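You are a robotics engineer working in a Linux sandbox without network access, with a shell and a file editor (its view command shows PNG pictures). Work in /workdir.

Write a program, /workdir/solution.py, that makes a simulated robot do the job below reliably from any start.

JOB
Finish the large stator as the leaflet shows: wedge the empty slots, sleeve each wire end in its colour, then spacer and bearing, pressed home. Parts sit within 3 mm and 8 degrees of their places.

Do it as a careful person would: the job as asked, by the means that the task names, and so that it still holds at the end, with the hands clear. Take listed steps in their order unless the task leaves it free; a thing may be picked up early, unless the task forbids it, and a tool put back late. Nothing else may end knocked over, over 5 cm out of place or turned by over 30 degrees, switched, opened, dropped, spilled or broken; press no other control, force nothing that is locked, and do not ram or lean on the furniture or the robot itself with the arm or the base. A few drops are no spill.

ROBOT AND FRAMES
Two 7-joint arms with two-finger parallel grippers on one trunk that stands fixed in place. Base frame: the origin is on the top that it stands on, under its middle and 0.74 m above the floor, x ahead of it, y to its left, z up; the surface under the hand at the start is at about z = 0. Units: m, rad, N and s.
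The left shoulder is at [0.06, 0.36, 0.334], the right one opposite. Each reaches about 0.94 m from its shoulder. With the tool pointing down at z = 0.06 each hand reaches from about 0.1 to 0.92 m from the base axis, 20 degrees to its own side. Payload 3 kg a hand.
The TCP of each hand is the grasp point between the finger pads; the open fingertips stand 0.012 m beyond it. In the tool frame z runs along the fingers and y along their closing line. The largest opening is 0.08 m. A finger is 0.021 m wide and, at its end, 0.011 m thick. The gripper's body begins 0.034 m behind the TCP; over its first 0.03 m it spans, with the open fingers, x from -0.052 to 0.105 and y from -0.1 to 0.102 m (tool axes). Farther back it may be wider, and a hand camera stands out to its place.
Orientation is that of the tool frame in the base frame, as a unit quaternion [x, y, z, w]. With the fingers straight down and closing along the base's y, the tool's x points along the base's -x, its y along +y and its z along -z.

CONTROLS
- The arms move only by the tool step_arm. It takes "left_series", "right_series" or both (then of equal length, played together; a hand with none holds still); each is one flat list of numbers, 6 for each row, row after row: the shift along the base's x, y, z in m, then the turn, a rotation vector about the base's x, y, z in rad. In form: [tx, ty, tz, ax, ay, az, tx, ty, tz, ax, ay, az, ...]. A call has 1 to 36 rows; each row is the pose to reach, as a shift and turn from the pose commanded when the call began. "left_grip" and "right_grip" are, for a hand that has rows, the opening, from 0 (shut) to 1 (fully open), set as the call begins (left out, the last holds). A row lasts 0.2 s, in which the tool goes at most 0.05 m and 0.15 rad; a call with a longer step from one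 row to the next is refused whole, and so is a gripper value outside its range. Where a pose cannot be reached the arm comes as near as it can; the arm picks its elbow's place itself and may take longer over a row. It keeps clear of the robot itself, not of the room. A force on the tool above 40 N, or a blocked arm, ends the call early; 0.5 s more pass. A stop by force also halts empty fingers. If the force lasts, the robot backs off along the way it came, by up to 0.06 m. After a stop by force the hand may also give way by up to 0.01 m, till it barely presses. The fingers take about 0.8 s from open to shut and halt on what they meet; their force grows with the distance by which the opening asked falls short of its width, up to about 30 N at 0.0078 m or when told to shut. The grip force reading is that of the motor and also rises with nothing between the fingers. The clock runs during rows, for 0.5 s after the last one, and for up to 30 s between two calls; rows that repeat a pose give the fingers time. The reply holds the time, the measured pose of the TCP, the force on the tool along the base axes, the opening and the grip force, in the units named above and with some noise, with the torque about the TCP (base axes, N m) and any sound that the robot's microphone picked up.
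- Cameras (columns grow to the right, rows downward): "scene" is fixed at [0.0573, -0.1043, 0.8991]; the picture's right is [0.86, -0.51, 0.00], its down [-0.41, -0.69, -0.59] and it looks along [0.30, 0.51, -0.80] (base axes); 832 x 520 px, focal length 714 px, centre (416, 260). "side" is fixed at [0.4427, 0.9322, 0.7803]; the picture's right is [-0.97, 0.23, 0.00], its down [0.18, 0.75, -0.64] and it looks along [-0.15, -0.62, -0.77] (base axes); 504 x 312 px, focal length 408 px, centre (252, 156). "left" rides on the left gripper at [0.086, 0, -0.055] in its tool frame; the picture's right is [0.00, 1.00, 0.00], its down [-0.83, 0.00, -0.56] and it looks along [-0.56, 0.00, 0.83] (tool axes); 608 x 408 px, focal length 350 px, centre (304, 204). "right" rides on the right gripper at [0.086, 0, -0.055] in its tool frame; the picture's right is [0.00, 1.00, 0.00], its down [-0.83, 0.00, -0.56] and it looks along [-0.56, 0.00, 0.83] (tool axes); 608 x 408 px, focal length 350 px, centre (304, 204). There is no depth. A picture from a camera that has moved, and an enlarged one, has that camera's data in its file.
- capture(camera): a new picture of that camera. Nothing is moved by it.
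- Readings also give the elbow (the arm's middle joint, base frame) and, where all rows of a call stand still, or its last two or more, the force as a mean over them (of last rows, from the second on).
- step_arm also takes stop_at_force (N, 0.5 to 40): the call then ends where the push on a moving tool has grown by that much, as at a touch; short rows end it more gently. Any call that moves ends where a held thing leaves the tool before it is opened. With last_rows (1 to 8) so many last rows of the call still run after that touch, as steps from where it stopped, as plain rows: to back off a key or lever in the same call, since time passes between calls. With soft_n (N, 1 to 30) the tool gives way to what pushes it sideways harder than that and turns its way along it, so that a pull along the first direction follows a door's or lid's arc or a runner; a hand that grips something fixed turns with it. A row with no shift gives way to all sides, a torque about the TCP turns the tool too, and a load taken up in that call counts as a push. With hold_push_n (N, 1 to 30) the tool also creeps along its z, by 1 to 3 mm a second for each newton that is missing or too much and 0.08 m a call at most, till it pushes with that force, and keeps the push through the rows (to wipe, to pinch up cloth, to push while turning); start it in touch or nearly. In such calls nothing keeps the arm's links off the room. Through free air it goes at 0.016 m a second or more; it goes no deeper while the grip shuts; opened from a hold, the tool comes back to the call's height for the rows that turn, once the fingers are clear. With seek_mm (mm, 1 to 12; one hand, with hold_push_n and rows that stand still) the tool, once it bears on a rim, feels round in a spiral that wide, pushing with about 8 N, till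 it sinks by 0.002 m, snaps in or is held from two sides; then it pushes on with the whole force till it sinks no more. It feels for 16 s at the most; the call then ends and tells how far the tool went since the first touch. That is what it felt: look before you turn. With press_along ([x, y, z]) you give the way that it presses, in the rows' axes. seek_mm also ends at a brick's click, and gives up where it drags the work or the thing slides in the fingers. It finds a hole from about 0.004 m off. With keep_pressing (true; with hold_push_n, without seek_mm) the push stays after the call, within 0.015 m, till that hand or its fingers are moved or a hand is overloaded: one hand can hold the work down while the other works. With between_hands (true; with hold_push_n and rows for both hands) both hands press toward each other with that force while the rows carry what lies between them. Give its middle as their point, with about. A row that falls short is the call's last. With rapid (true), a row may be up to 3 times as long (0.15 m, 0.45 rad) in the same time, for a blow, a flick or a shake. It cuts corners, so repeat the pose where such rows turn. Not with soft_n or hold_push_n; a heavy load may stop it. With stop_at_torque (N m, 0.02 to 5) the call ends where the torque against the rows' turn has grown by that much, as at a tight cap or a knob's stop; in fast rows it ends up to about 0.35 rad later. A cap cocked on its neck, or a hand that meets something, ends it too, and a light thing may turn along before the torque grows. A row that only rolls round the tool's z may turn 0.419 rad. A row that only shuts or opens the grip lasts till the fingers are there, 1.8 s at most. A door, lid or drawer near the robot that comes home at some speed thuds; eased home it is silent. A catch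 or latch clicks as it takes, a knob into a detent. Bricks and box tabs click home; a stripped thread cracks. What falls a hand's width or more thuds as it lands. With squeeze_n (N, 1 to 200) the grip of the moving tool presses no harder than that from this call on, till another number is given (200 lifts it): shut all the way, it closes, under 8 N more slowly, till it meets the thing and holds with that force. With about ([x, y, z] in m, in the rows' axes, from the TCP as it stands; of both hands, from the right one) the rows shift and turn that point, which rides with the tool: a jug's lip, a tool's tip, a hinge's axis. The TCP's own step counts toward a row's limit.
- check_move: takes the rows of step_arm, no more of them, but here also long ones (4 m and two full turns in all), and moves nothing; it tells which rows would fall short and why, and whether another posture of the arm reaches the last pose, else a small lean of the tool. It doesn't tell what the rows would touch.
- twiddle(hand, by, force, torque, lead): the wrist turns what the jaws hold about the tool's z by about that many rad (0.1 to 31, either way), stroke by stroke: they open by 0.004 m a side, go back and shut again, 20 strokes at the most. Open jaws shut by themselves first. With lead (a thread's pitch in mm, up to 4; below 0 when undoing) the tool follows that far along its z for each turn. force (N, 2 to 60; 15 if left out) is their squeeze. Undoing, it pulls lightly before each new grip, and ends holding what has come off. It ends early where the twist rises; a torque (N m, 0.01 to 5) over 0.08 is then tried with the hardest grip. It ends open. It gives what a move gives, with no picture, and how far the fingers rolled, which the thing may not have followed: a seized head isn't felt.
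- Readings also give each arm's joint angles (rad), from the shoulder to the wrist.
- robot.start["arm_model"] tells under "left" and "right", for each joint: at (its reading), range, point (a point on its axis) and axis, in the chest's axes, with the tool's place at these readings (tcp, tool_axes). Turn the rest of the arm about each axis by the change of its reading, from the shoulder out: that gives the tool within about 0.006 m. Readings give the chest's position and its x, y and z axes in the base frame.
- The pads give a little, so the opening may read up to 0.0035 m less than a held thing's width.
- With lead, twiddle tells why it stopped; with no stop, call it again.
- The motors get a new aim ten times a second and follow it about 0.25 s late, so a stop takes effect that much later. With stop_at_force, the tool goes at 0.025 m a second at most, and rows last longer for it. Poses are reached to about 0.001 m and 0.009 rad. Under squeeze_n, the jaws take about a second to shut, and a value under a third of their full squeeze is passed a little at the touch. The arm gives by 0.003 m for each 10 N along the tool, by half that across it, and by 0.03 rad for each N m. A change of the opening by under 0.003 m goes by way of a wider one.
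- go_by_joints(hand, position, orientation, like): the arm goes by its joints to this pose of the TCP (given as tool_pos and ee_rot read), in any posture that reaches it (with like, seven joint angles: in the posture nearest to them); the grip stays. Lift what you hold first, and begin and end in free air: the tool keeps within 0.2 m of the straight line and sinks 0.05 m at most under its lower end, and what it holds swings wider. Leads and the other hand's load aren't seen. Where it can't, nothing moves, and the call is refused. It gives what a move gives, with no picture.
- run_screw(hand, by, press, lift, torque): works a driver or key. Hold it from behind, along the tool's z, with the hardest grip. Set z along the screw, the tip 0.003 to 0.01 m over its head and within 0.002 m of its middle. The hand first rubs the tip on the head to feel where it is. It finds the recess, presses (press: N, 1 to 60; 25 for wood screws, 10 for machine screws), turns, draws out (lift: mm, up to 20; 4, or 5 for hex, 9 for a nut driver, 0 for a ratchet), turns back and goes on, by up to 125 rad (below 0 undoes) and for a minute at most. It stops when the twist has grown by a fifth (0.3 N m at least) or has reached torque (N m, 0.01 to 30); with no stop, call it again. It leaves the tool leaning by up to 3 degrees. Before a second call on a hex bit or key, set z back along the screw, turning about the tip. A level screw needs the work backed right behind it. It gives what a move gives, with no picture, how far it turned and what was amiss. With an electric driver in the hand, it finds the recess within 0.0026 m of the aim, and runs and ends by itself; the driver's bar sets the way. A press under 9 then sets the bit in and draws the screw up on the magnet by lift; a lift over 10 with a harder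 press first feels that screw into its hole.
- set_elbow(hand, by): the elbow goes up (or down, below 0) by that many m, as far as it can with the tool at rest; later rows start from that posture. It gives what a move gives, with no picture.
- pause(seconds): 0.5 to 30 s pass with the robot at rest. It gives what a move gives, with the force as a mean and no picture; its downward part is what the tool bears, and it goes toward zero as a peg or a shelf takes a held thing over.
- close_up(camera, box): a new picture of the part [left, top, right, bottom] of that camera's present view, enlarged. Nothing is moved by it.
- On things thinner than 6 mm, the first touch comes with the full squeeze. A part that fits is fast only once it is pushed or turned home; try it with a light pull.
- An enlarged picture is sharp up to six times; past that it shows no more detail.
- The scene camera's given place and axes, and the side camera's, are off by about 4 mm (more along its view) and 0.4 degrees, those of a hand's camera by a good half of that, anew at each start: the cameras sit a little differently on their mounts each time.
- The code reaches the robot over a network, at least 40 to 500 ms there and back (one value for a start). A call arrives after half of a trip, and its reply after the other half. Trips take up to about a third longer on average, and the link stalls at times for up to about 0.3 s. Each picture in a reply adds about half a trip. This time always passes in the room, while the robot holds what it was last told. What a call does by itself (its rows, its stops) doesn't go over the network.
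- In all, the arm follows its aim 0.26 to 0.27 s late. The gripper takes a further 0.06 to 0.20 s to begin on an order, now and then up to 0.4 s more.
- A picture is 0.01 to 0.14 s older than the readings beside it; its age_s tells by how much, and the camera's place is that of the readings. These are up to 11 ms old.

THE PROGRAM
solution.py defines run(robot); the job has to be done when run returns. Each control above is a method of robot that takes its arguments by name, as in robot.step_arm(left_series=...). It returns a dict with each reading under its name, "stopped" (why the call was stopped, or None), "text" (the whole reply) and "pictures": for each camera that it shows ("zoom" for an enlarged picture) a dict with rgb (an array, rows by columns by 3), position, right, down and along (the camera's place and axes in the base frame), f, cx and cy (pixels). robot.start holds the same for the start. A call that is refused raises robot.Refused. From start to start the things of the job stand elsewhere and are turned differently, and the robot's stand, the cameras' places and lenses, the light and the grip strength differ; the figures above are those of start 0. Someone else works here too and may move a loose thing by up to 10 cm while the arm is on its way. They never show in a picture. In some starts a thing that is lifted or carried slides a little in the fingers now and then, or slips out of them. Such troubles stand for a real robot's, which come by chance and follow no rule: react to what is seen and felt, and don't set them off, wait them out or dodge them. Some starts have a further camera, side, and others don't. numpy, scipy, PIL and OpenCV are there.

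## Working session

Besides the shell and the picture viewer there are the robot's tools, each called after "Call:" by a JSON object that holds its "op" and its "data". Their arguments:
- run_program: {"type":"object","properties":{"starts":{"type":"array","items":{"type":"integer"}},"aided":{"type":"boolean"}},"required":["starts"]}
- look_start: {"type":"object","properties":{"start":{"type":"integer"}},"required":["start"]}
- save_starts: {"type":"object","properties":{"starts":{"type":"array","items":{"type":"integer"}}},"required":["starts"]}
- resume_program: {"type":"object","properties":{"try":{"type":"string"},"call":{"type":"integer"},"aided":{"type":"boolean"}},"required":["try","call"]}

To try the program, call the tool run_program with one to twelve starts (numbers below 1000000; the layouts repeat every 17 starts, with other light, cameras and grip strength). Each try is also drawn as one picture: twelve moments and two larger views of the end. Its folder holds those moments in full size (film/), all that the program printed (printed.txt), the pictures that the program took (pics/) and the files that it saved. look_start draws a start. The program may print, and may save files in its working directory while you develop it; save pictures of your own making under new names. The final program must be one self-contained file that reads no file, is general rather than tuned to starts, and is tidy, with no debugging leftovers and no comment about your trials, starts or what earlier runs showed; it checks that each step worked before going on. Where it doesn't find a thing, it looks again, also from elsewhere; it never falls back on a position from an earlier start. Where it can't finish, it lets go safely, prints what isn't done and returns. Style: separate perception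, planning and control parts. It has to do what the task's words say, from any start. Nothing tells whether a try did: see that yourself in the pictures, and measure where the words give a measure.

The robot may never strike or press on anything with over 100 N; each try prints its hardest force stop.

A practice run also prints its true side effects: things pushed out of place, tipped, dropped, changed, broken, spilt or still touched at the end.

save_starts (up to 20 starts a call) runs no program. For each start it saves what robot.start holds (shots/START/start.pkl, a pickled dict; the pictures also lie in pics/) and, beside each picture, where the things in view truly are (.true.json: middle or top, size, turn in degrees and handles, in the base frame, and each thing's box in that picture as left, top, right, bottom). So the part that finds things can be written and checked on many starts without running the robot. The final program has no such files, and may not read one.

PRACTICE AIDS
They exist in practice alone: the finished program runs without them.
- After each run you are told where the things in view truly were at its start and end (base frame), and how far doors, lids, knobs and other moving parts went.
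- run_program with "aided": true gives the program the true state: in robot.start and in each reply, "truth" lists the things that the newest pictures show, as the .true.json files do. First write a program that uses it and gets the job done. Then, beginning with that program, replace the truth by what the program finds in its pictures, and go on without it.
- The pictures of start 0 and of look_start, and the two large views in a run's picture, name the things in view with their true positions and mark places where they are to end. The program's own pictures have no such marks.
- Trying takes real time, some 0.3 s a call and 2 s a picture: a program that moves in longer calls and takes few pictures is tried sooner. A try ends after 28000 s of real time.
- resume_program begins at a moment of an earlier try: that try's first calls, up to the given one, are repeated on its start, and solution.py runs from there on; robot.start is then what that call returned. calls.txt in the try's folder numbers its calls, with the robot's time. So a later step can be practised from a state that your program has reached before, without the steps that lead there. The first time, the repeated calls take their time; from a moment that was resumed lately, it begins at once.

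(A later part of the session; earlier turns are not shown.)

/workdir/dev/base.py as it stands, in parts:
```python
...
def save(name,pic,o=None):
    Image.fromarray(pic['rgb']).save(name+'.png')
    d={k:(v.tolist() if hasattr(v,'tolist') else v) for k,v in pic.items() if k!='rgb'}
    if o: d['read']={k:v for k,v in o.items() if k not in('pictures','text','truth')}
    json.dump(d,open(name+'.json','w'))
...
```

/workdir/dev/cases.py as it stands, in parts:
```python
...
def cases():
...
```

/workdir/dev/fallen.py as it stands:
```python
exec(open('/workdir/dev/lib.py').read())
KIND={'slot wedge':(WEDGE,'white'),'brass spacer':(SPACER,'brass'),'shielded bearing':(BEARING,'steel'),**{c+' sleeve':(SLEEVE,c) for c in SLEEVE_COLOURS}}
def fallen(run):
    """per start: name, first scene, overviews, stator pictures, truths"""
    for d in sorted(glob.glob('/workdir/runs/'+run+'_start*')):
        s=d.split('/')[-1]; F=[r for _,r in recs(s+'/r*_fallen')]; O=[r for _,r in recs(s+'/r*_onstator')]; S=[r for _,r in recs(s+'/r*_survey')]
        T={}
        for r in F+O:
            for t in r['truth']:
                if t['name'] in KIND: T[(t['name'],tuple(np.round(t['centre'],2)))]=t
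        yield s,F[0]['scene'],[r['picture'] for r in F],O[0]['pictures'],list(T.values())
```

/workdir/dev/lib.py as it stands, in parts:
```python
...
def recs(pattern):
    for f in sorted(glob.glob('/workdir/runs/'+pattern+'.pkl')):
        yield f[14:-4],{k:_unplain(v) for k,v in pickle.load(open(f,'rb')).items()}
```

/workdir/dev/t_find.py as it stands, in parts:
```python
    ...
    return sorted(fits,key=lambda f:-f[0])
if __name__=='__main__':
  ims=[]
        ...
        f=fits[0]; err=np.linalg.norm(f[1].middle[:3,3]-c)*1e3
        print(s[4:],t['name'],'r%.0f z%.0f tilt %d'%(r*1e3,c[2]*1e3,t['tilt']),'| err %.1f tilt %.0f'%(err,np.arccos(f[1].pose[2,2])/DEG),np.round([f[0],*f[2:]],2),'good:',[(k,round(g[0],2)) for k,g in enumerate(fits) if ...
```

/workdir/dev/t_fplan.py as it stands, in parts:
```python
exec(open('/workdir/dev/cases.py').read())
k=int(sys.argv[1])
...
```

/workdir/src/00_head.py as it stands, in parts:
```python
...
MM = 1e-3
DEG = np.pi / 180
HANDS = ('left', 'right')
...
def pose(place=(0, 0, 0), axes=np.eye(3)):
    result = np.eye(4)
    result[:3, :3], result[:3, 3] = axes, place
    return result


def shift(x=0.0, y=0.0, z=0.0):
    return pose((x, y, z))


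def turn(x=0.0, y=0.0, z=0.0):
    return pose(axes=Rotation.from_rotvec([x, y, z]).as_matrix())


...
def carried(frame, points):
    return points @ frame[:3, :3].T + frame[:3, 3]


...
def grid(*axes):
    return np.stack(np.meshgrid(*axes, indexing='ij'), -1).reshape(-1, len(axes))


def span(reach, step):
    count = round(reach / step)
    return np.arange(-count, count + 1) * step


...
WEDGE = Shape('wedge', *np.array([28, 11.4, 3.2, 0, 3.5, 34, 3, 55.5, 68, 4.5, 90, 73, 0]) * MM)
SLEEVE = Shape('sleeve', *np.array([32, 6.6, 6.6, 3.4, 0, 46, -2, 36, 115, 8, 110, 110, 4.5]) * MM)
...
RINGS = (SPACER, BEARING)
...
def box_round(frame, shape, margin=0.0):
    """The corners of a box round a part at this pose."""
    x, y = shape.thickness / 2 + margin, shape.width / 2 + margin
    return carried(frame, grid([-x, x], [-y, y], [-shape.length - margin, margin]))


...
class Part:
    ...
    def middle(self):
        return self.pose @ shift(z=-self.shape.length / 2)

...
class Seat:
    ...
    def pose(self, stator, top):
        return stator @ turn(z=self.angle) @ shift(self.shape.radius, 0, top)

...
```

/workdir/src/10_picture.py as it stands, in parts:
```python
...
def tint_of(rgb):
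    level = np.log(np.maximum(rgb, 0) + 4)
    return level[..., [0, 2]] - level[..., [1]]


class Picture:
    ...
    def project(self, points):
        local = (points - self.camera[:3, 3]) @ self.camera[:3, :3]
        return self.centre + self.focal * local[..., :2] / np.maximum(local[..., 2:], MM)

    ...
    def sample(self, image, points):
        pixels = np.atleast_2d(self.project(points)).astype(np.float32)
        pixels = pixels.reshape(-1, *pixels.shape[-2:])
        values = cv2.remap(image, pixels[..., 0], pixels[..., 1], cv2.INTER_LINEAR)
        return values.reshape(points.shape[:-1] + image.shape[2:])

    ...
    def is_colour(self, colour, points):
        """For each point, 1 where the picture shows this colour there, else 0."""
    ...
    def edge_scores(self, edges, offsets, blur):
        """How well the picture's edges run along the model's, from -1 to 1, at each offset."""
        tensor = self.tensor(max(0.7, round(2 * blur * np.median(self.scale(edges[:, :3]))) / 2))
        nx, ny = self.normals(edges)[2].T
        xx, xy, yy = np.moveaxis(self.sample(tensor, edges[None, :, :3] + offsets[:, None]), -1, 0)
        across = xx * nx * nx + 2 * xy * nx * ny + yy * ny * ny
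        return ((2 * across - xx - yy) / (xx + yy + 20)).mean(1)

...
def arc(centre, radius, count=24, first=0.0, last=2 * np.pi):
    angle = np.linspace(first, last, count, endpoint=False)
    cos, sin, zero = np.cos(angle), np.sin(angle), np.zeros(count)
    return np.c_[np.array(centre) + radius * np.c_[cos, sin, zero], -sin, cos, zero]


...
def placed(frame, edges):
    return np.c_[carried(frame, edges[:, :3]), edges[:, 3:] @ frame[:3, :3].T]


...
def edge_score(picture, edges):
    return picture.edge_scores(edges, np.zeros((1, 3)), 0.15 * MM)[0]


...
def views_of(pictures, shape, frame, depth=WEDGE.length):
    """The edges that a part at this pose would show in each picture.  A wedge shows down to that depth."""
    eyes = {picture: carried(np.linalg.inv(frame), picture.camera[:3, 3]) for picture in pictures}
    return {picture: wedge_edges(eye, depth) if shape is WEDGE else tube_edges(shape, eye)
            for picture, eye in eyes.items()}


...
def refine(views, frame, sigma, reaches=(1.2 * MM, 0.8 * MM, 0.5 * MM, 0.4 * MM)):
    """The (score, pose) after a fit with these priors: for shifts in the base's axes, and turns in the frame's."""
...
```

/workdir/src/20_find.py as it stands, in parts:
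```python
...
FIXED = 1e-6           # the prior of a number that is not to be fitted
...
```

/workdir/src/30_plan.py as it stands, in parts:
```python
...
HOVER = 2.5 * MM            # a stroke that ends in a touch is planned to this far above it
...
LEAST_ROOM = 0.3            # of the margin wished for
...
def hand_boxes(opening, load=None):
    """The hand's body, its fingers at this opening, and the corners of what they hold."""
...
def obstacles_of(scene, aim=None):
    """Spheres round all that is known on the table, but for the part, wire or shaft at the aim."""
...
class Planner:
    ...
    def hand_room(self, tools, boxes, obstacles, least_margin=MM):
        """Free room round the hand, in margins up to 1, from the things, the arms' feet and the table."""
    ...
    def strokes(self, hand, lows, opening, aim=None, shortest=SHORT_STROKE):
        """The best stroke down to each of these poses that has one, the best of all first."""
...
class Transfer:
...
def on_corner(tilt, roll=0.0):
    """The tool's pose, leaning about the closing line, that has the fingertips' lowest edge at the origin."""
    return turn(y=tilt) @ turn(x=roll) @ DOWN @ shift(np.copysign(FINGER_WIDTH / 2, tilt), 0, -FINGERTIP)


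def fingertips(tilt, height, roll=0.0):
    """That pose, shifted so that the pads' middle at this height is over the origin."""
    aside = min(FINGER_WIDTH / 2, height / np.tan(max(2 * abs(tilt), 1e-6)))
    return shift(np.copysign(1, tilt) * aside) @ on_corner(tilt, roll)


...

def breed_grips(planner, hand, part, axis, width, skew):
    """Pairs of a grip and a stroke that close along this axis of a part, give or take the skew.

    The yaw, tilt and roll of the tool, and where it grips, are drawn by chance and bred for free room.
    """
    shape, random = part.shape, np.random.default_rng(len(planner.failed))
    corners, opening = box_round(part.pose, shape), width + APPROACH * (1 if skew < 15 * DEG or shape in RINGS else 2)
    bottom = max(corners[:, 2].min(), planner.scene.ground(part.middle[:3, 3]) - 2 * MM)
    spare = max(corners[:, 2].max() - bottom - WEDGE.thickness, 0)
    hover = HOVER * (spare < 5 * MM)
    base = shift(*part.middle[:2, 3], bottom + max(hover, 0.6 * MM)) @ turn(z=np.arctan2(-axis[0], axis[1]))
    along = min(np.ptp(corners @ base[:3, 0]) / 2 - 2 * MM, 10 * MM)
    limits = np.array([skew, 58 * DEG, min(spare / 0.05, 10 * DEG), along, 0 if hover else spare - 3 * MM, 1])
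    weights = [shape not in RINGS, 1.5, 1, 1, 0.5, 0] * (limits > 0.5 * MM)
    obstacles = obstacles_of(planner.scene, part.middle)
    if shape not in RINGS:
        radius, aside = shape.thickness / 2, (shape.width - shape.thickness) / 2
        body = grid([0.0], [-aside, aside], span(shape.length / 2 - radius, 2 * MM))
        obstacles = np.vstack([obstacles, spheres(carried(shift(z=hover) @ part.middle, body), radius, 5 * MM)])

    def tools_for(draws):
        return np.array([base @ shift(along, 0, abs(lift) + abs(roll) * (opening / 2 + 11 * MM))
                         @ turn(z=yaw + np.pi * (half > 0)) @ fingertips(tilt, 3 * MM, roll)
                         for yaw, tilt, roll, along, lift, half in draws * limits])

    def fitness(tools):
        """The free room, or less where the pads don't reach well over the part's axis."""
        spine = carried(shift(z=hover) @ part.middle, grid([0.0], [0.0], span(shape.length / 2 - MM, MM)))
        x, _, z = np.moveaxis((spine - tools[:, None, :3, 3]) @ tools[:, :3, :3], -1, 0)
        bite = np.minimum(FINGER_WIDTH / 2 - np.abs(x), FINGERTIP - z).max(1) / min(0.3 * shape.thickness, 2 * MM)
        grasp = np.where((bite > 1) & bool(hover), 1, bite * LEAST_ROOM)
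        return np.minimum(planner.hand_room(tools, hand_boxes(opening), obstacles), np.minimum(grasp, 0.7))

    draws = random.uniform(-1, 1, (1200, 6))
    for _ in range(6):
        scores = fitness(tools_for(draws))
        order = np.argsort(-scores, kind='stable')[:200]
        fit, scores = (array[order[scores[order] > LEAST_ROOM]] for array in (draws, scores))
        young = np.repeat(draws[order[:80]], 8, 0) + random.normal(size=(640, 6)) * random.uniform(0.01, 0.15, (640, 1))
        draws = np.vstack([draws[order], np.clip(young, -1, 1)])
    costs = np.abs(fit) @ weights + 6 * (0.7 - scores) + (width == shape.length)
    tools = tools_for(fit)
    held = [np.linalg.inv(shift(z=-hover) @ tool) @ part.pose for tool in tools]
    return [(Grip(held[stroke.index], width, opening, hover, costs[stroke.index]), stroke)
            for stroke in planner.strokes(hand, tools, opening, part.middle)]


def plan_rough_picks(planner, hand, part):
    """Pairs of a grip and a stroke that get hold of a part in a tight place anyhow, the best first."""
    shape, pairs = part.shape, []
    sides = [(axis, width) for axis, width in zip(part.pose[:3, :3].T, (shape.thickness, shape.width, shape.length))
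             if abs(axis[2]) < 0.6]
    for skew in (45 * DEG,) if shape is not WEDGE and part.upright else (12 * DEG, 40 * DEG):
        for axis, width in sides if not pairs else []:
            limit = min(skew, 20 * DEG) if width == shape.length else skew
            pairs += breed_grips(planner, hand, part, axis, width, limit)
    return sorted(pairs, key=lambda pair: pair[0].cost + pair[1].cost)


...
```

```bash
cd /workdir && cat > dev/t_touch.py <<'E'
exec(open('/workdir/dev/cases.py').read())
NONE=[3,6,23,25,27,32,35,45,49,52,53,54,59,66,67,76,106]
def breed(fitness,n,rng):
    draws=rng.uniform(-1,1,(1200,n))
    for _ in range(6):
        scores=fitness(draws); order=np.argsort(-scores,kind='stable')[:200]; fit,sc=draws[order],scores[order]
        young=np.repeat(draws[order[:80]],8,0)+rng.normal(size=(640,n))*rng.uniform(.01,.15,(640,1))
        draws=np.vstack([draws[order],np.clip(young,-1,1)])
    return fit,sc
k=int(sys.argv[1])
for n,(d,pl,sc,part,seat) in enumerate(cases()):
    if n not in NONE[k::2]: continue
    rng=np.random.default_rng(0); shape=part.shape; ob=obstacles_of(sc,part.middle); top=box_round(part.pose,shape)[:,2].max()
    def touch(D):
        return np.array([shift(*carried(part.middle,np.array([0,0,a*(shape.length/2-3*MM)]))[:2],top+HOVER)@turn(z=y*np.pi)@on_corner(t*58*DEG)@shift(y=b*9*MM) for y,t,a,b in D])
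    fit,s=breed(lambda D:pl.hand_room(touch(D),hand_boxes(0),ob),4,rng)
    good=touch(fit[s>LEAST_ROOM]); st={h:len(pl.strokes(h,good,0,part.middle)) if len(good) else 0 for h in HANDS}
    corners=box_round(part.pose,shape); bottom=corners[:,2].min(); res=[]
    for op in (18*MM,26*MM,34*MM,42*MM):
        def grip(D): return np.array([shift(*part.middle[:2,3],bottom+HOVER)@turn(z=y*np.pi)@shift(a*7*MM,b*5*MM)@fingertips(t*58*DEG,3*MM) for y,t,a,b in D])
        def fitn(D):
            T=grip(D); loc=(corners-T[:,None,:3,3])@T[:,:3,:3]
            return np.minimum(pl.hand_room(T,hand_boxes(op),ob),(op/2-np.abs(loc[...,1]).max(1))/(1.5*MM)*LEAST_ROOM)
        f2,s2=breed(fitn,4,rng); g=grip(f2[s2>LEAST_ROOM])
        res.append((round(s2[0],2),[len(pl.strokes(h,g,op,part.middle)) if len(g) else 0 for h in HANDS]))
    print(n,d,'| touch',round(s[0],2),st,'tilt %.0f'%(fit[0,1]*58),'| grips',res,flush=True)
E
(OMP_NUM_THREADS=1 timeout 570 python3 dev/t_touch.py 0 > /tmp/t0.txt 2>&1 &) ; OMP_NUM_THREADS=1 timeout 570 python3 dev/t_touch.py 1 > /tmp/t1.txt 2>&1; while pgrep -f t_touch.py >/dev/null; do sleep 3; done; cat /tmp/t0.txt /tmp/t1.txt | sort -n
```

```text
3 s0 black rel[180, -4, 3] r180 leaf3 tilt90 dir91 | touch -0.04 {'left': 0, 'right': 0} tilt 44 | grips [(-1.25, [0, 0]), (-0.58, [0, 0]), (0.02, [0, 0]), (0.02, [0, 0])]
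6 s0 white rel[179, 39, 14] r183 leaf3 tilt134 dir173 | touch 0.96 {'left': 180, 'right': 0} tilt 46 | grips [(0.03, [0, 0]), (0.02, [0, 0]), (0.04, [0, 0]), (0.02, [0, 0])]
23 s14 black rel[47, -100, 3] r110 leaf51 tilt90 dir152 | touch 0.68 {'left': 141, 'right': 141} tilt 36 | grips [(-0.43, [0, 0]), (-0.42, [0, 0]), (0.03, [0, 0]), (0.12, [0, 0])]
25 s14 white rel[-72, -15, 2] r73 leaf163 tilt90 dir13 | touch 0.42 {'left': 0, 'right': 0} tilt 27 | grips [(0.21, [0, 0]), (0.42, [0, 0]), (0.49, [0, 0]), (0.39, [0, 0])]
27 s14 white rel[31, 91, 2] r96 leaf52 tilt90 dir56 | touch -0.05 {'left': 0, 'right': 0} tilt 43 | grips [(-0.83, [0, 0]), (-0.44, [0, 0]), (-0.23, [0, 0]), (-0.28, [0, 0])]
32 s2 black rel[50, -107, 3] r118 leaf114 tilt90 dir31 | touch 1.0 {'left': 200, 'right': 200} tilt 33 | grips [(-0.27, [0, 0]), (-0.15, [0, 0]), (-0.02, [0, 0]), (-0.1, [0, 0])]
35 s2 white rel[0, 20, 79] r20 leaf154 tilt0 dir12 | touch 0.94 {'left': 136, 'right': 38} tilt 41 | grips [(-1.23, [0, 0]), (-1.25, [0, 0]), (-1.23, [0, 0]), (-1.23, [0, 0])]
45 s4 white rel[-3, 14, 71] r14 leaf177 tilt90 dir42 | touch 0.54 {'left': 171, 'right': 123} tilt 3 | grips [(-1.16, [0, 0]), (-1.15, [0, 0]), (-1.16, [0, 0]), (-1.15, [0, 0])]
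49 s7 red rel[-46, 130, 3] r138 leaf153 tilt90 dir99 | touch 1.0 {'left': 54, 'right': 157} tilt 34 | grips [(-0.93, [0, 0]), (-0.59, [0, 0]), (-0.59, [0, 0]), (-0.59, [0, 0])]
52 s7 white rel[84, -47, 2] r96 leaf32 tilt90 dir26 | touch -0.1 {'left': 0, 'right': 0} tilt 20 | grips [(-0.42, [0, 0]), (-0.26, [0, 0]), (-0.19, [0, 0]), (-0.18, [0, 0])]
53 s7 white rel[100, 84, 2] r131 leaf10 tilt90 dir82 | touch -0.13 {'left': 0, 'right': 0} tilt 0 | grips [(-1.05, [0, 0]), (-0.34, [0, 0]), (-0.12, [0, 0]), (-0.17, [0, 0])]
54 s7 white rel[54, 90, 2] r105 leaf55 tilt90 dir127 | touch 0.3 {'left': 1, 'right': 1} tilt 25 | grips [(-0.21, [0, 0]), (-0.12, [0, 0]), (0.08, [0, 0]), (0.11, [0, 0])]
59 s1 black rel[60, -117, 3] r132 leaf80 tilt90 dir74 | touch 0.79 {'left': 200, 'right': 0} tilt -2 | grips [(-0.34, [0, 0]), (-0.15, [0, 0]), (0.4, [45, 0]), (0.46, [139, 0])]
66 s13 yellow rel[13, -108, 3] r109 leaf124 tilt90 dir45 | touch 1.0 {'left': 200, 'right': 107} tilt 31 | grips [(-1.33, [0, 0]), (-0.57, [0, 0]), (-0.27, [0, 0]), (-0.22, [0, 0])]
67 s13 blue rel[32, -62, 9] r70 leaf108 tilt90 dir88 | touch 0.6 {'left': 146, 'right': 112} tilt 42 | grips [(-0.19, [0, 0]), (0.04, [0, 0]), (0.13, [0, 0]), (0.22, [0, 0])]
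76 s16 black rel[63, -50, 3] r80 leaf23 tilt90 dir96 | touch -1.25 {'left': 0, 'right': 0} tilt 45 | grips [(-1.25, [0, 0]), (-1.25, [0, 0]), (-1.24, [0, 0]), (-1.2, [0, 0])]
106 s8 white rel[-27, 59, 8] r65 leaf204 tilt90 dir10 | touch -0.33 {'left': 0, 'right': 0} tilt 58 | grips [(-0.88, [0, 0]), (-0.33, [0, 0]), (-0.01, [0, 0]), (0.09, [0, 0])]
```

```bash
cd /workdir
cat > dev/t_relax.py <<'E'
exec(open('/workdir/dev/cases.py').read())
NONE=[3,6,23,25,27,32,35,45,49,52,53,54,59,66,67,76,106]
src=open('/workdir/src/30_plan.py').read(); a=src.index('def breed_grips'); b=src.index('def plan_rough_picks')
f=src[a:b].replace("along = min(np.ptp(corners @ base[:3, 0]) / 2 - 2 * MM, 10 * MM)","along = 10 * MM").replace("    costs = np.abs","    BEST.append(round(fitness(tools_for(draws[:1]))[0],2))\n    costs = np.abs")
exec(f); LEAST_ROOM=float(sys.argv[2])
k=int(sys.argv[1])
for n,(d,pl,sc,part,seat) in enumerate(cases()):
    if n not in NONE[k::2]: continue
    BEST=[]; r=[]
    for h in HANDS:
        p=plan_rough_picks(pl,h,part); r.append((len(p),round(p[0][0].width*1e3),round(np.arcsin(p[0][1].low[2,0])/DEG)) if p else 0)
    print(n,d,r,BEST[:4],flush=True)
E
(OMP_NUM_THREADS=1 timeout 570 python3 dev/t_relax.py 0 0.05 > /tmp/t0.txt 2>&1 &) ; OMP_NUM_THREADS=1 timeout 570 python3 dev/t_relax.py 1 0.05 > /tmp/t1.txt 2>&1; while pgrep -f t_relax.py >/dev/null; do sleep 3; done; cat /tmp/t0.txt /tmp/t1.txt | sort -n
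```

```text
3 s0 black rel[180, -4, 3] r180 leaf3 tilt90 dir91 [0, 0] [-1.25, -0.04, -1.25, -0.04]
6 s0 white rel[179, 39, 14] r183 leaf3 tilt134 dir173 [(185, 3, 30), 0] [0.14, 0.14, 0.12]
23 s14 black rel[47, -100, 3] r110 leaf51 tilt90 dir152 [0, 0] [-0.29, 0.05, -0.24, 0.04]
25 s14 white rel[-72, -15, 2] r73 leaf163 tilt90 dir13 [0, 0] [0.45, -1.33, 0.4, -1.33]
27 s14 white rel[31, 91, 2] r96 leaf52 tilt90 dir56 [0, 0] [-0.67, -1.33, -0.71, -0.08]
32 s2 black rel[50, -107, 3] r118 leaf114 tilt90 dir31 [0, 0] [-1.33, -0.15, -0.19, 0.04]
35 s2 white rel[0, 20, 79] r20 leaf154 tilt0 dir12 [(183, 11, 19), (200, 11, -15)] [-0.13, 0.33, -0.13, 0.33]
45 s4 white rel[-3, 14, 71] r14 leaf177 tilt90 dir42 [0, 0] [-0.05, -0.04, -0.05, -0.04]
49 s7 red rel[-46, 130, 3] r138 leaf153 tilt90 dir99 [0, 0] [-1.05, -0.34, 0.03, -0.01]
52 s7 white rel[84, -47, 2] r96 leaf32 tilt90 dir26 [0, 0] [-1.01, -1.25, -0.17, -1.25]
53 s7 white rel[100, 84, 2] r131 leaf10 tilt90 dir82 [0, 0] [-1.25, -0.14, -1.25, -0.13]
54 s7 white rel[54, 90, 2] r105 leaf55 tilt90 dir127 [0, 0] [-0.01, 0.01, -0.03, 0.02]
59 s1 black rel[60, -117, 3] r132 leaf80 tilt90 dir74 [(200, 32, 1), (2, 32, 0)] [-0.27, 0.28, -0.27, 0.28]
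66 s13 yellow rel[13, -108, 3] r109 leaf124 tilt90 dir45 [0, 0] [-1.8, -0.09, -1.46, 0.02]
67 s13 blue rel[32, -62, 9] r70 leaf108 tilt90 dir88 [(156, 7, 43), (156, 7, 42)] [0.04, -0.88, 0.21, -0.88]
76 s16 black rel[63, -50, 3] r80 leaf23 tilt90 dir96 [0, 0] [-1.25, -1.25, -1.25, -1.11]
106 s8 white rel[-27, 59, 8] r65 leaf204 tilt90 dir10 [0, 0] [-1.33, -0.04, -0.88, -0.01]
```

```bash
cd /workdir && ls runs/*/r*_loose.pkl | cut -d/ -f2 | cut -d_ -f1 | uniq -c; ls runs/040_start0/*.pkl; python3 - <<'E'
exec(open('/workdir/dev/fallen.py').read())
for n,r in recs('03[3-9]*/r*_loose'):
    g=r['guess']; T=[t for t in r['truth'] if t['name'] in KIND and KIND[t['name']][1]==g.colour and np.linalg.norm(t['centre']-g.middle[:3,3])<.03]
    print(n,g.colour,len(r['pictures']),[(t['tilt'],((t['centre']-g.middle[:3,3])*1e3).round()) for t in T],len(r['truth']))
E
```

```text
      7 028
     43 029
      8 032
     40 033
      3 035
      8 039
runs/040_start0/r002_calib.pkl
runs/040_start0/r006_survey.pkl
runs/040_start0/r026_fallen.pkl
runs/040_start0/r027_fallen.pkl
runs/040_start0/r028_fallen.pkl
runs/040_start0/r029_fallen.pkl
runs/040_start0/r030_onstator.pkl
033_start0/r015_loose white 3 [] 15
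033_start0/r017_loose white 3 [] 15
033_start0/r020_loose white 3 [(0, array([ -1.,   1., -10.]))] 16
033_start0/r036_loose blue 3 [(109, array([-0., -0.,  5.]))] 16
033_start0/r047_loose blue 3 [(109, array([-0.,  1.,  5.]))] 16
033_start0/r058_loose blue 3 [(107, array([0., 0., 5.]))] 16
033_start0/r069_loose blue 3 [(107, array([1., 0., 5.]))] 16
033_start0/r087_loose blue 3 [] 16
033_start0/r090_loose blue 3 [(0, array([ 1., -8., 13.]))] 16
033_start1/r015_loose white 3 [(0, array([-2.,  3., -0.]))] 16
033_start1/r032_loose yellow 3 [(0, array([ 0., -1., -2.]))] 16
033_start1/r043_loose yellow 3 [(0, array([-0.,  0., -2.]))] 16
033_start2/r015_loose white 3 [(0, array([-2.,  3., -0.]))] 16
033_start2/r031_loose blue 3 [(0, array([ 1., -1., -0.]))] 16
033_start3/r036_loose red 3 [(90, array([ 0., -0., -0.]))] 16
033_start3/r062_loose brass 3 [] 14
033_start3/r064_loose brass 3 [] 14
033_start3/r067_loose brass 3 [(0, array([0., 0., 0.]))] 14
033_start4/r015_loose white 3 [(90, array([-1.,  1.,  0.]))] 16
033_start4/r024_loose white 3 [(90, array([ 0., -1.,  0.]))] 16
033_start4/r033_loose white 3 [(90, array([ 1., -1.,  0.]))] 16
033_start4/r054_loose red 3 [] 15
033_start6/r015_loose white 3 [(90, array([ 1., -1.,  0.]))] 15
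033_start6/r024_loose white 3 [(90, array([ 1., -1.,  0.]))] 15
033_start6/r033_loose white 3 [(90, array([ 1., -1.,  0.]))] 15
033_start6/r050_loose yellow 3 [(76, array([-1.,  2., -9.]))] 16
033_start6/r054_loose yellow 3 [(76, array([1., 1., 4.]))] 16
033_start6/r067_loose yellow 3 [(76, array([ 1., -0.,  4.]))] 16
033_start7/r019_loose white 3 [(90, array([-0.,  1.,  0.]))] 16
033_start7/r043_loose blue 3 [(90, array([ 1.,  2., -0.]))] 16
033_start7/r068_loose brass 1 [(0, array([ 1., -0.,  0.]))] 13
033_start7/r075_loose brass 1 [(0, array([-1., -1.,  0.]))] 13
033_start8/r015_loose white 3 [(90, array([1., 0., 0.]))] 15
033_start8/r024_loose white 3 [(90, array([ 0., -0.,  0.]))] 15
033_start8/r046_loose yellow 3 [(90, array([ 0., -0., -0.]))] 16
033_start8/r099_loose brass 3 [] 16
033_start8/r101_loose brass 3 [] 15
033_start8/r104_loose brass 3 [] 15
033_start8/r108_loose brass 3 [] 16
033_start8/r110_loose brass 3 [] 15
035_start28/r034_loose white 3 [(90, array([-0., -0.,  0.]))] 14
035_start32/r064_loose brass 3 [(0, array([-1.,  0., -0.]))] 16
035_start41/r063_loose brass 3 [(0, array([-0., -1.,  0.]))] 16
039_start49/r064_loose brass 3 [] 0
039_start50/r036_loose white 3 [] 0
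039_start50/r038_loose white 3 [] 0
039_start50/r041_loose white 3 [] 0
039_start50/r050_loose white 3 [] 0
039_start50/r059_loose white 3 [] 0
039_start52/r028_loose black 3 [] 0
039_start53/r051_loose brass 3 [] 0
```

```bash
cd /workdir && cat > dev/t_find2.py <<'E'
exec(open('/workdir/dev/fallen.py').read())
from scipy.ndimage import uniform_filter
def attitudes(shape):
    turns=[turn(z=yaw)@turn(y=lean) for lean in np.arange(0,91,15)*DEG
           for yaw in np.linspace(0,2*np.pi,max(round(24*np.sin(lean)),1),endpoint=False)[:12 if lean>80*DEG else None]]
    return [frame@turn(z=roll) for frame in turns for roll in (np.arange(0,180,30)*DEG if shape is WEDGE else [0])]
def core(shape):
    if shape in RINGS: return arc((0,0,0),(shape.width+shape.bore)/4,8)[:,:3]
    return grid([0.0],[-3*MM,3*MM] if shape is WEDGE else [0.0],span(0.36*shape.length,0.18*shape.length))
def find_loose(pictures,shape,colour,centre,reach,before=(),W=1.0):
    step=1.5*MM
    axes=[c+span(r+shape.length/2+shape.width/2,step) for c,r in zip(centre,reach)]
    points=grid(*axes); size=[len(a) for a in axes]
    vote=lambda P:sum(p.is_colour(colour,points.reshape(size+[3])).ravel()/len(P) for p in P)
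    votes=vote(pictures); new=votes-W*vote(before)
    near=uniform_filter(new.reshape(size),round(shape.width/step)).ravel()*(np.abs(points-centre)<=reach).all(1)
    places=np.argsort(-near)[:min(20000,(near>0.05).sum())]
    if not len(places): return []
    trials=[]
    for att in attitudes(shape):
        cells=np.round(carried(att,core(shape))/step).astype(int)@[size[1]*size[2],size[2],1]
        fill=new[places[:,None]+cells].mean(1)
        top=np.argsort(-fill)[:1500 if shape in RINGS else 200]
        first=points[places[top[0]]]
        frame=shift(*first)@att@shift(z=shape.length/2)
        sc=np.mean([p.edge_scores(placed(frame,e),points[places[top]]-first,1.0*MM) for p,e in views_of(pictures,shape,frame).items()],0)*fill[top]
        k=sc.argmax(); trials.append((sc[k],shift(*points[places[top[k]]])@att))
    trials.sort(key=lambda t:-t[0]); fits=[]
    for s,middle in trials[:8]:
        for flip in (0,np.pi)[:1+(shape is WEDGE)]:
            frame=middle@turn(y=flip)@shift(z=shape.length/2)
            for reaches in ((2.5,2,1.5),(1.2,.8,.6,.4)):
                score,frame=refine(views_of(pictures,shape,frame),frame,[2*MM]*3+[10*DEG,10*DEG,15*DEG if shape is WEDGE else FIXED],np.array(reaches)*MM)
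            part=Part(shape,colour,frame); sh=lambda P:sum(p.is_colour(colour,carried(part.middle,core(shape))).mean()/len(P) for p in P)
            old=np.mean([edge_score(p,placed(frame,e)) for p,e in views_of(before,shape,frame).items()]) if before else 0
            fits.append((score*sh(pictures)-max(old,0)*sh(before),part,score,sh(pictures),old,sh(before),s))
    return sorted(fits,key=lambda f:-f[0])
if __name__=='__main__':
  K=int(sys.argv[1])
  for n,(s,scene,over,pics,T) in enumerate(fallen('040')):
    if n%2!=K: continue
    st=scene.stator; before=[r for _,r in recs(s+'/r*_calib')][0]['pictures']; seen=set()
    for t in T:
        c=np.array(t['centre']); shape,colour=KIND[t['name']]; r=np.hypot(*(c-st[:3,3])[:2])
        if c[2]>.05: seen.add(colour)
        if c[2]<.062 or (shape is SLEEVE and abs(c[2]-.094)<.002): continue
        t0=time.time(); P=pics+over[:1]
        fits=find_loose(P,shape,colour,st[:3,3]+[0,0,.09],np.array([.064,.064,.026]),before)
        if not fits: print(s[4:],t['name'],'nothing'); continue
        f=fits[0]; err=np.linalg.norm(f[1].middle[:3,3]-c)*1e3
        print(s[4:],t['name'][:12],'r%.0f z%.0f tilt %d'%(r*1e3,c[2]*1e3,t['tilt']),'| err %.1f z%.0f tilt %.0f'%(err,f[1].middle[2,3]*1e3,np.arccos(f[1].pose[2,2])/DEG),np.round([f[0],*f[2:]],2),'good:',[(k,round(g[0],2)) for k,g in enumerate(fits) if np.linalg.norm(g[1].middle[:3,3]-c)<.0025][:1],'%.0fs'%(time.time()-t0),flush=True)
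    print(s[4:],'ABSENT',{colour:round(max([f[0] for f in find_loose(pics+over[:1],shape,colour,st[:3,3]+[0,0,.09],np.array([.064,.064,.026]),before)],default=0),2) for shape,colour in KIND.values() if colour not in seen},flush=True)
E
cat > dev/two.sh <<'E'
#!/bin/bash
# run a script on both CPUs with first arg 0/1
f=$1; shift
OMP_NUM_THREADS=1 timeout 570 python3 $f 0 "$@" > /tmp/t0.txt 2>&1 & OMP_NUM_THREADS=1 timeout 570 python3 $f 1 "$@" > /tmp/t1.txt 2>&1; wait; cat /tmp/t0.txt /tmp/t1.txt
E
chmod +x dev/two.sh; dev/two.sh dev/t_find2.py
```

```text
start0 ABSENT {'white': 0.32, 'brass': 0.1, 'steel': 0.19, 'black': 0.2, 'red': 0.08, 'yellow': 0.11, 'blue': 0.15}
start10 black sleeve r61 z81 tilt 0 | err 0.4 z81 tilt 1 [0.71 0.71 1.   0.04 0.1  0.22] good: [(0, 0.71)] 6s
start10 slot wedge r35 z76 tilt 90 | err 0.8 z77 tilt 93 [0.74 0.74 1.   0.13 0.05 0.62] good: [(0, 0.74)] 14s
start10 shielded bea r2 z113 tilt 30 | err 0.7 z114 tilt 30 [0.62 0.75 0.83 0.01 0.31 0.27] good: [(0, 0.62)] 10s
start10 ABSENT {'brass': 0.32, 'red': 0.08, 'yellow': 0.06, 'blue': 0.1}
start14 yellow sleev r53 z81 tilt 0 | err 0.9 z81 tilt 2 [0.73 0.73 1.   0.   0.   0.44] good: [(0, 0.73)] 5s
start14 slot wedge r58 z79 tilt 0 | err 0.6 z79 tilt 0 [ 0.75  0.77  0.97 -0.05  0.35  0.35] good: [(0, 0.75)] 14s
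start14 ABSENT {'brass': 0.17, 'steel': 0.19, 'black': 0.19, 'red': 0.1, 'blue': 0.08}
start2 slot wedge r20 z79 tilt 0 | err 48.6 z71 tilt 29 [ 0.41  0.5   0.83 -0.02  0.08  0.36] good: [] 14s
start2 shielded bea r30 z79 tilt 0 | err 0.6 z79 tilt 2 [ 0.83  0.83  1.   -0.06  0.22  0.59] good: [(0, 0.83)] 9s
start2 ABSENT {'brass': 0.24, 'black': 0.22, 'yellow': 0.18, 'blue': 0.08}
start4 red sleeve r24 z79 tilt 84 | err 0.7 z79 tilt 95 [0.51 0.55 0.93 0.   0.   0.44] good: [(0, 0.51)] 5s
start4 black sleeve r19 z81 tilt 0 | err 1.8 z81 tilt 24 [0.2  0.24 0.87 0.06 0.15 0.15] good: [(0, 0.2)] 5s
start4 slot wedge r14 z71 tilt 90 | err 37.6 z81 tilt 44 [0.39 0.46 0.93 0.12 0.33 0.26] good: [] 13s
start4 shielded bea r14 z82 tilt 79 | err 63.2 z83 tilt 73 [0.25 0.32 0.79 0.01 0.31 0.17] good: [] 9s
start4 ABSENT {'brass': 0.09, 'yellow': 0.15, 'blue': 0.13}
start7 ABSENT {'white': 0.47, 'brass': 0.16, 'steel': 0.19, 'black': 0.15, 'red': 0.06, 'yellow': 0.23}
start1 yellow sleev r40 z90 tilt 0 | err 0.7 z89 tilt 1 [ 0.55  0.55  1.   -0.03  0.1   0.28] good: [(0, 0.55)] 3s
start1 slot wedge r21 z73 tilt 62 | err 1.9 z74 tilt 58 [ 0.57  0.64  0.9  -0.06  0.52  0.29] good: [(0, 0.57)] 11s
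start1 ABSENT {'brass': 0.2, 'steel': 0.2, 'black': 0.27, 'red': 0.18}
start13 brass spacer r17 z81 tilt 131 | err 44.1 z83 tilt 22 [ 0.33  0.5   0.67 -0.05  0.    0.5 ] good: [] 9s
start13 shielded bea r31 z81 tilt 172 | err 1.7 z82 tilt 12 [ 0.77  0.8   0.96 -0.01  0.19  0.63] good: [(0, 0.77)] 10s
start13 ABSENT {'black': 0.2, 'red': 0.12, 'yellow': 0.17, 'blue': 0.08}
start16 ABSENT {'white': 0.27, 'brass': 0.2, 'steel': 0.13, 'black': 0.17, 'red': 0.09, 'yellow': 0.11, 'blue': 0.15}
start3 red sleeve r23 z77 tilt 125 | err 0.6 z77 tilt 56 [0.48 0.51 0.93 0.01 0.   0.24] good: [(0, 0.48)] 5s
start3 blue sleeve r17 z78 tilt 89 | err 0.8 z78 tilt 89 [0.42 0.52 0.8  0.11 0.   0.2 ] good: [(0, 0.42)] 4s
start3 black sleeve r17 z73 tilt 71 | err 26.5 z97 tilt 46 [0.16 0.27 0.6  0.05 0.1  0.15] good: [] 5s
start3 ABSENT {'brass': 0.17, 'steel': 0.2, 'yellow': 0.08}
start6 red sleeve r42 z77 tilt 90 | err 0.7 z77 tilt 90 [ 0.65  0.65  1.   -0.03  0.15  0.33] good: [(0, 0.65)] 5s
start6 ABSENT {'white': 0.31, 'brass': 0.18, 'steel': 0.24, 'black': 0.21, 'yellow': 0.16, 'blue': 0.12}
start8 brass spacer r39 z80 tilt 0 | err 0.3 z80 tilt 1 [ 0.2   0.52  0.38 -0.02  0.    0.18] good: [(0, 0.2)] 9s
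start8 ABSENT {'white': 0.2, 'steel': 0.16, 'black': 0.14, 'red': 0.08, 'yellow': 0.11, 'blue': 0.05}
```

```bash
cd /workdir && cat dev/mont.py | head -20; python3 - <<'E'
exec(open('/workdir/dev/fallen.py').read())
ims=[]
for s,scene,over,pics,T in fallen('040'):
    for t in T:
        c=np.array(t['centre'])
        if (s[9:],t['name'].split()[-1]) in {('8','spacer'),('13','spacer'),('2','wedge'),('4','bearing'),('3','sleeve')} and c[2]>.062 and (t['name'].split()[-1]!='sleeve' or 'black' in t['name']):
            for p in pics:
                u=p.project(c).astype(int); im=np.clip(p.rgb,0,255).astype(np.uint8); im=cv2.copyMakeBorder(im,100,100,100,100,0)
                ims.append(cv2.resize(im[u[1]+10:u[1]+190,u[0]+10:u[0]+190],(250,250)))
                if 'spacer' in t['name']:
                    pts=c+arc((0,0,.006),.0086,8)[:,:3]; rgb=p.sample(p.rgb,pts); print(s,rgb.round().astype(int).tolist(),(tint_of(rgb)-p.cast).round(2).tolist())
Image.fromarray(np.vstack([np.hstack(ims[0::2]),np.hstack(ims[1::2])])).save('/tmp/miss.png')
E
```

```text
import sys
from PIL import Image, ImageDraw
def mont(files,out='/tmp/a.png',cols=2,scale=1.0):
    ims=[Image.open(f) if isinstance(f,str) else Image.fromarray(f) for f in files]
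    w,h=int(ims[0].size[0]*scale),int(ims[0].size[1]*scale)
    W=Image.new('RGB',(w*cols,h*((len(ims)+cols-1)//cols)))
    for n,im in enumerate(ims):
        im=im.convert('RGB').resize((w,h),Image.LANCZOS)
        if isinstance(files[n],str): ImageDraw.Draw(im).text((3,3),files[n].split('/')[-1],fill=(255,255,0))
        W.paste(im,(w*(n%cols),h*(n//cols)))
    W.save(out)
if __name__=='__main__':
    mont(sys.argv[4:],sys.argv[1],int(sys.argv[2]),float(sys.argv[3]))
040_start13 [[129, 103, 52], [115, 95, 46], [50, 31, 26], [122, 35, 37], [82, 48, 36], [101, 84, 45], [88, 73, 43], [63, 46, 20]] [[0.27, -0.72], [0.24, -0.76], [0.48, -0.22], [1.22, -0.02], [0.55, -0.33], [0.24, -0.66], [0.23, -0.56], [0.35, -0.79]]
040_start13 [[100, 81, 51], [229, 219, 166], [111, 93, 57], [45, 42, 35], [185, 183, 166], [129, 94, 37], [64, 47, 19], [73, 54, 30]] [[0.26, -0.5], [0.1, -0.34], [0.23, -0.52], [0.12, -0.23], [0.06, -0.16], [0.36, -0.94], [0.34, -0.88], [0.34, -0.59]]
040_start8 [[157, 113, 52], [158, 115, 52], [160, 113, 52], [158, 112, 52], [163, 116, 53], [159, 114, 52], [167, 121, 56], [162, 117, 54]] [[0.26, -0.67], [0.25, -0.69], [0.28, -0.68], [0.28, -0.67], [0.27, -0.68], [0.26, -0.69], [0.25, -0.67], [0.26, -0.67]]
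040_start8 [[152, 101, 48], [151, 102, 49], [156, 109, 52], [158, 112, 53], [162, 114, 54], [156, 108, 50], [148, 98, 47], [149, 99, 47]] [[0.33, -0.64], [0.32, -0.63], [0.29, -0.64], [0.28, -0.66], [0.28, -0.65], [0.3, -0.67], [0.34, -0.64], [0.34, -0.64]]
```

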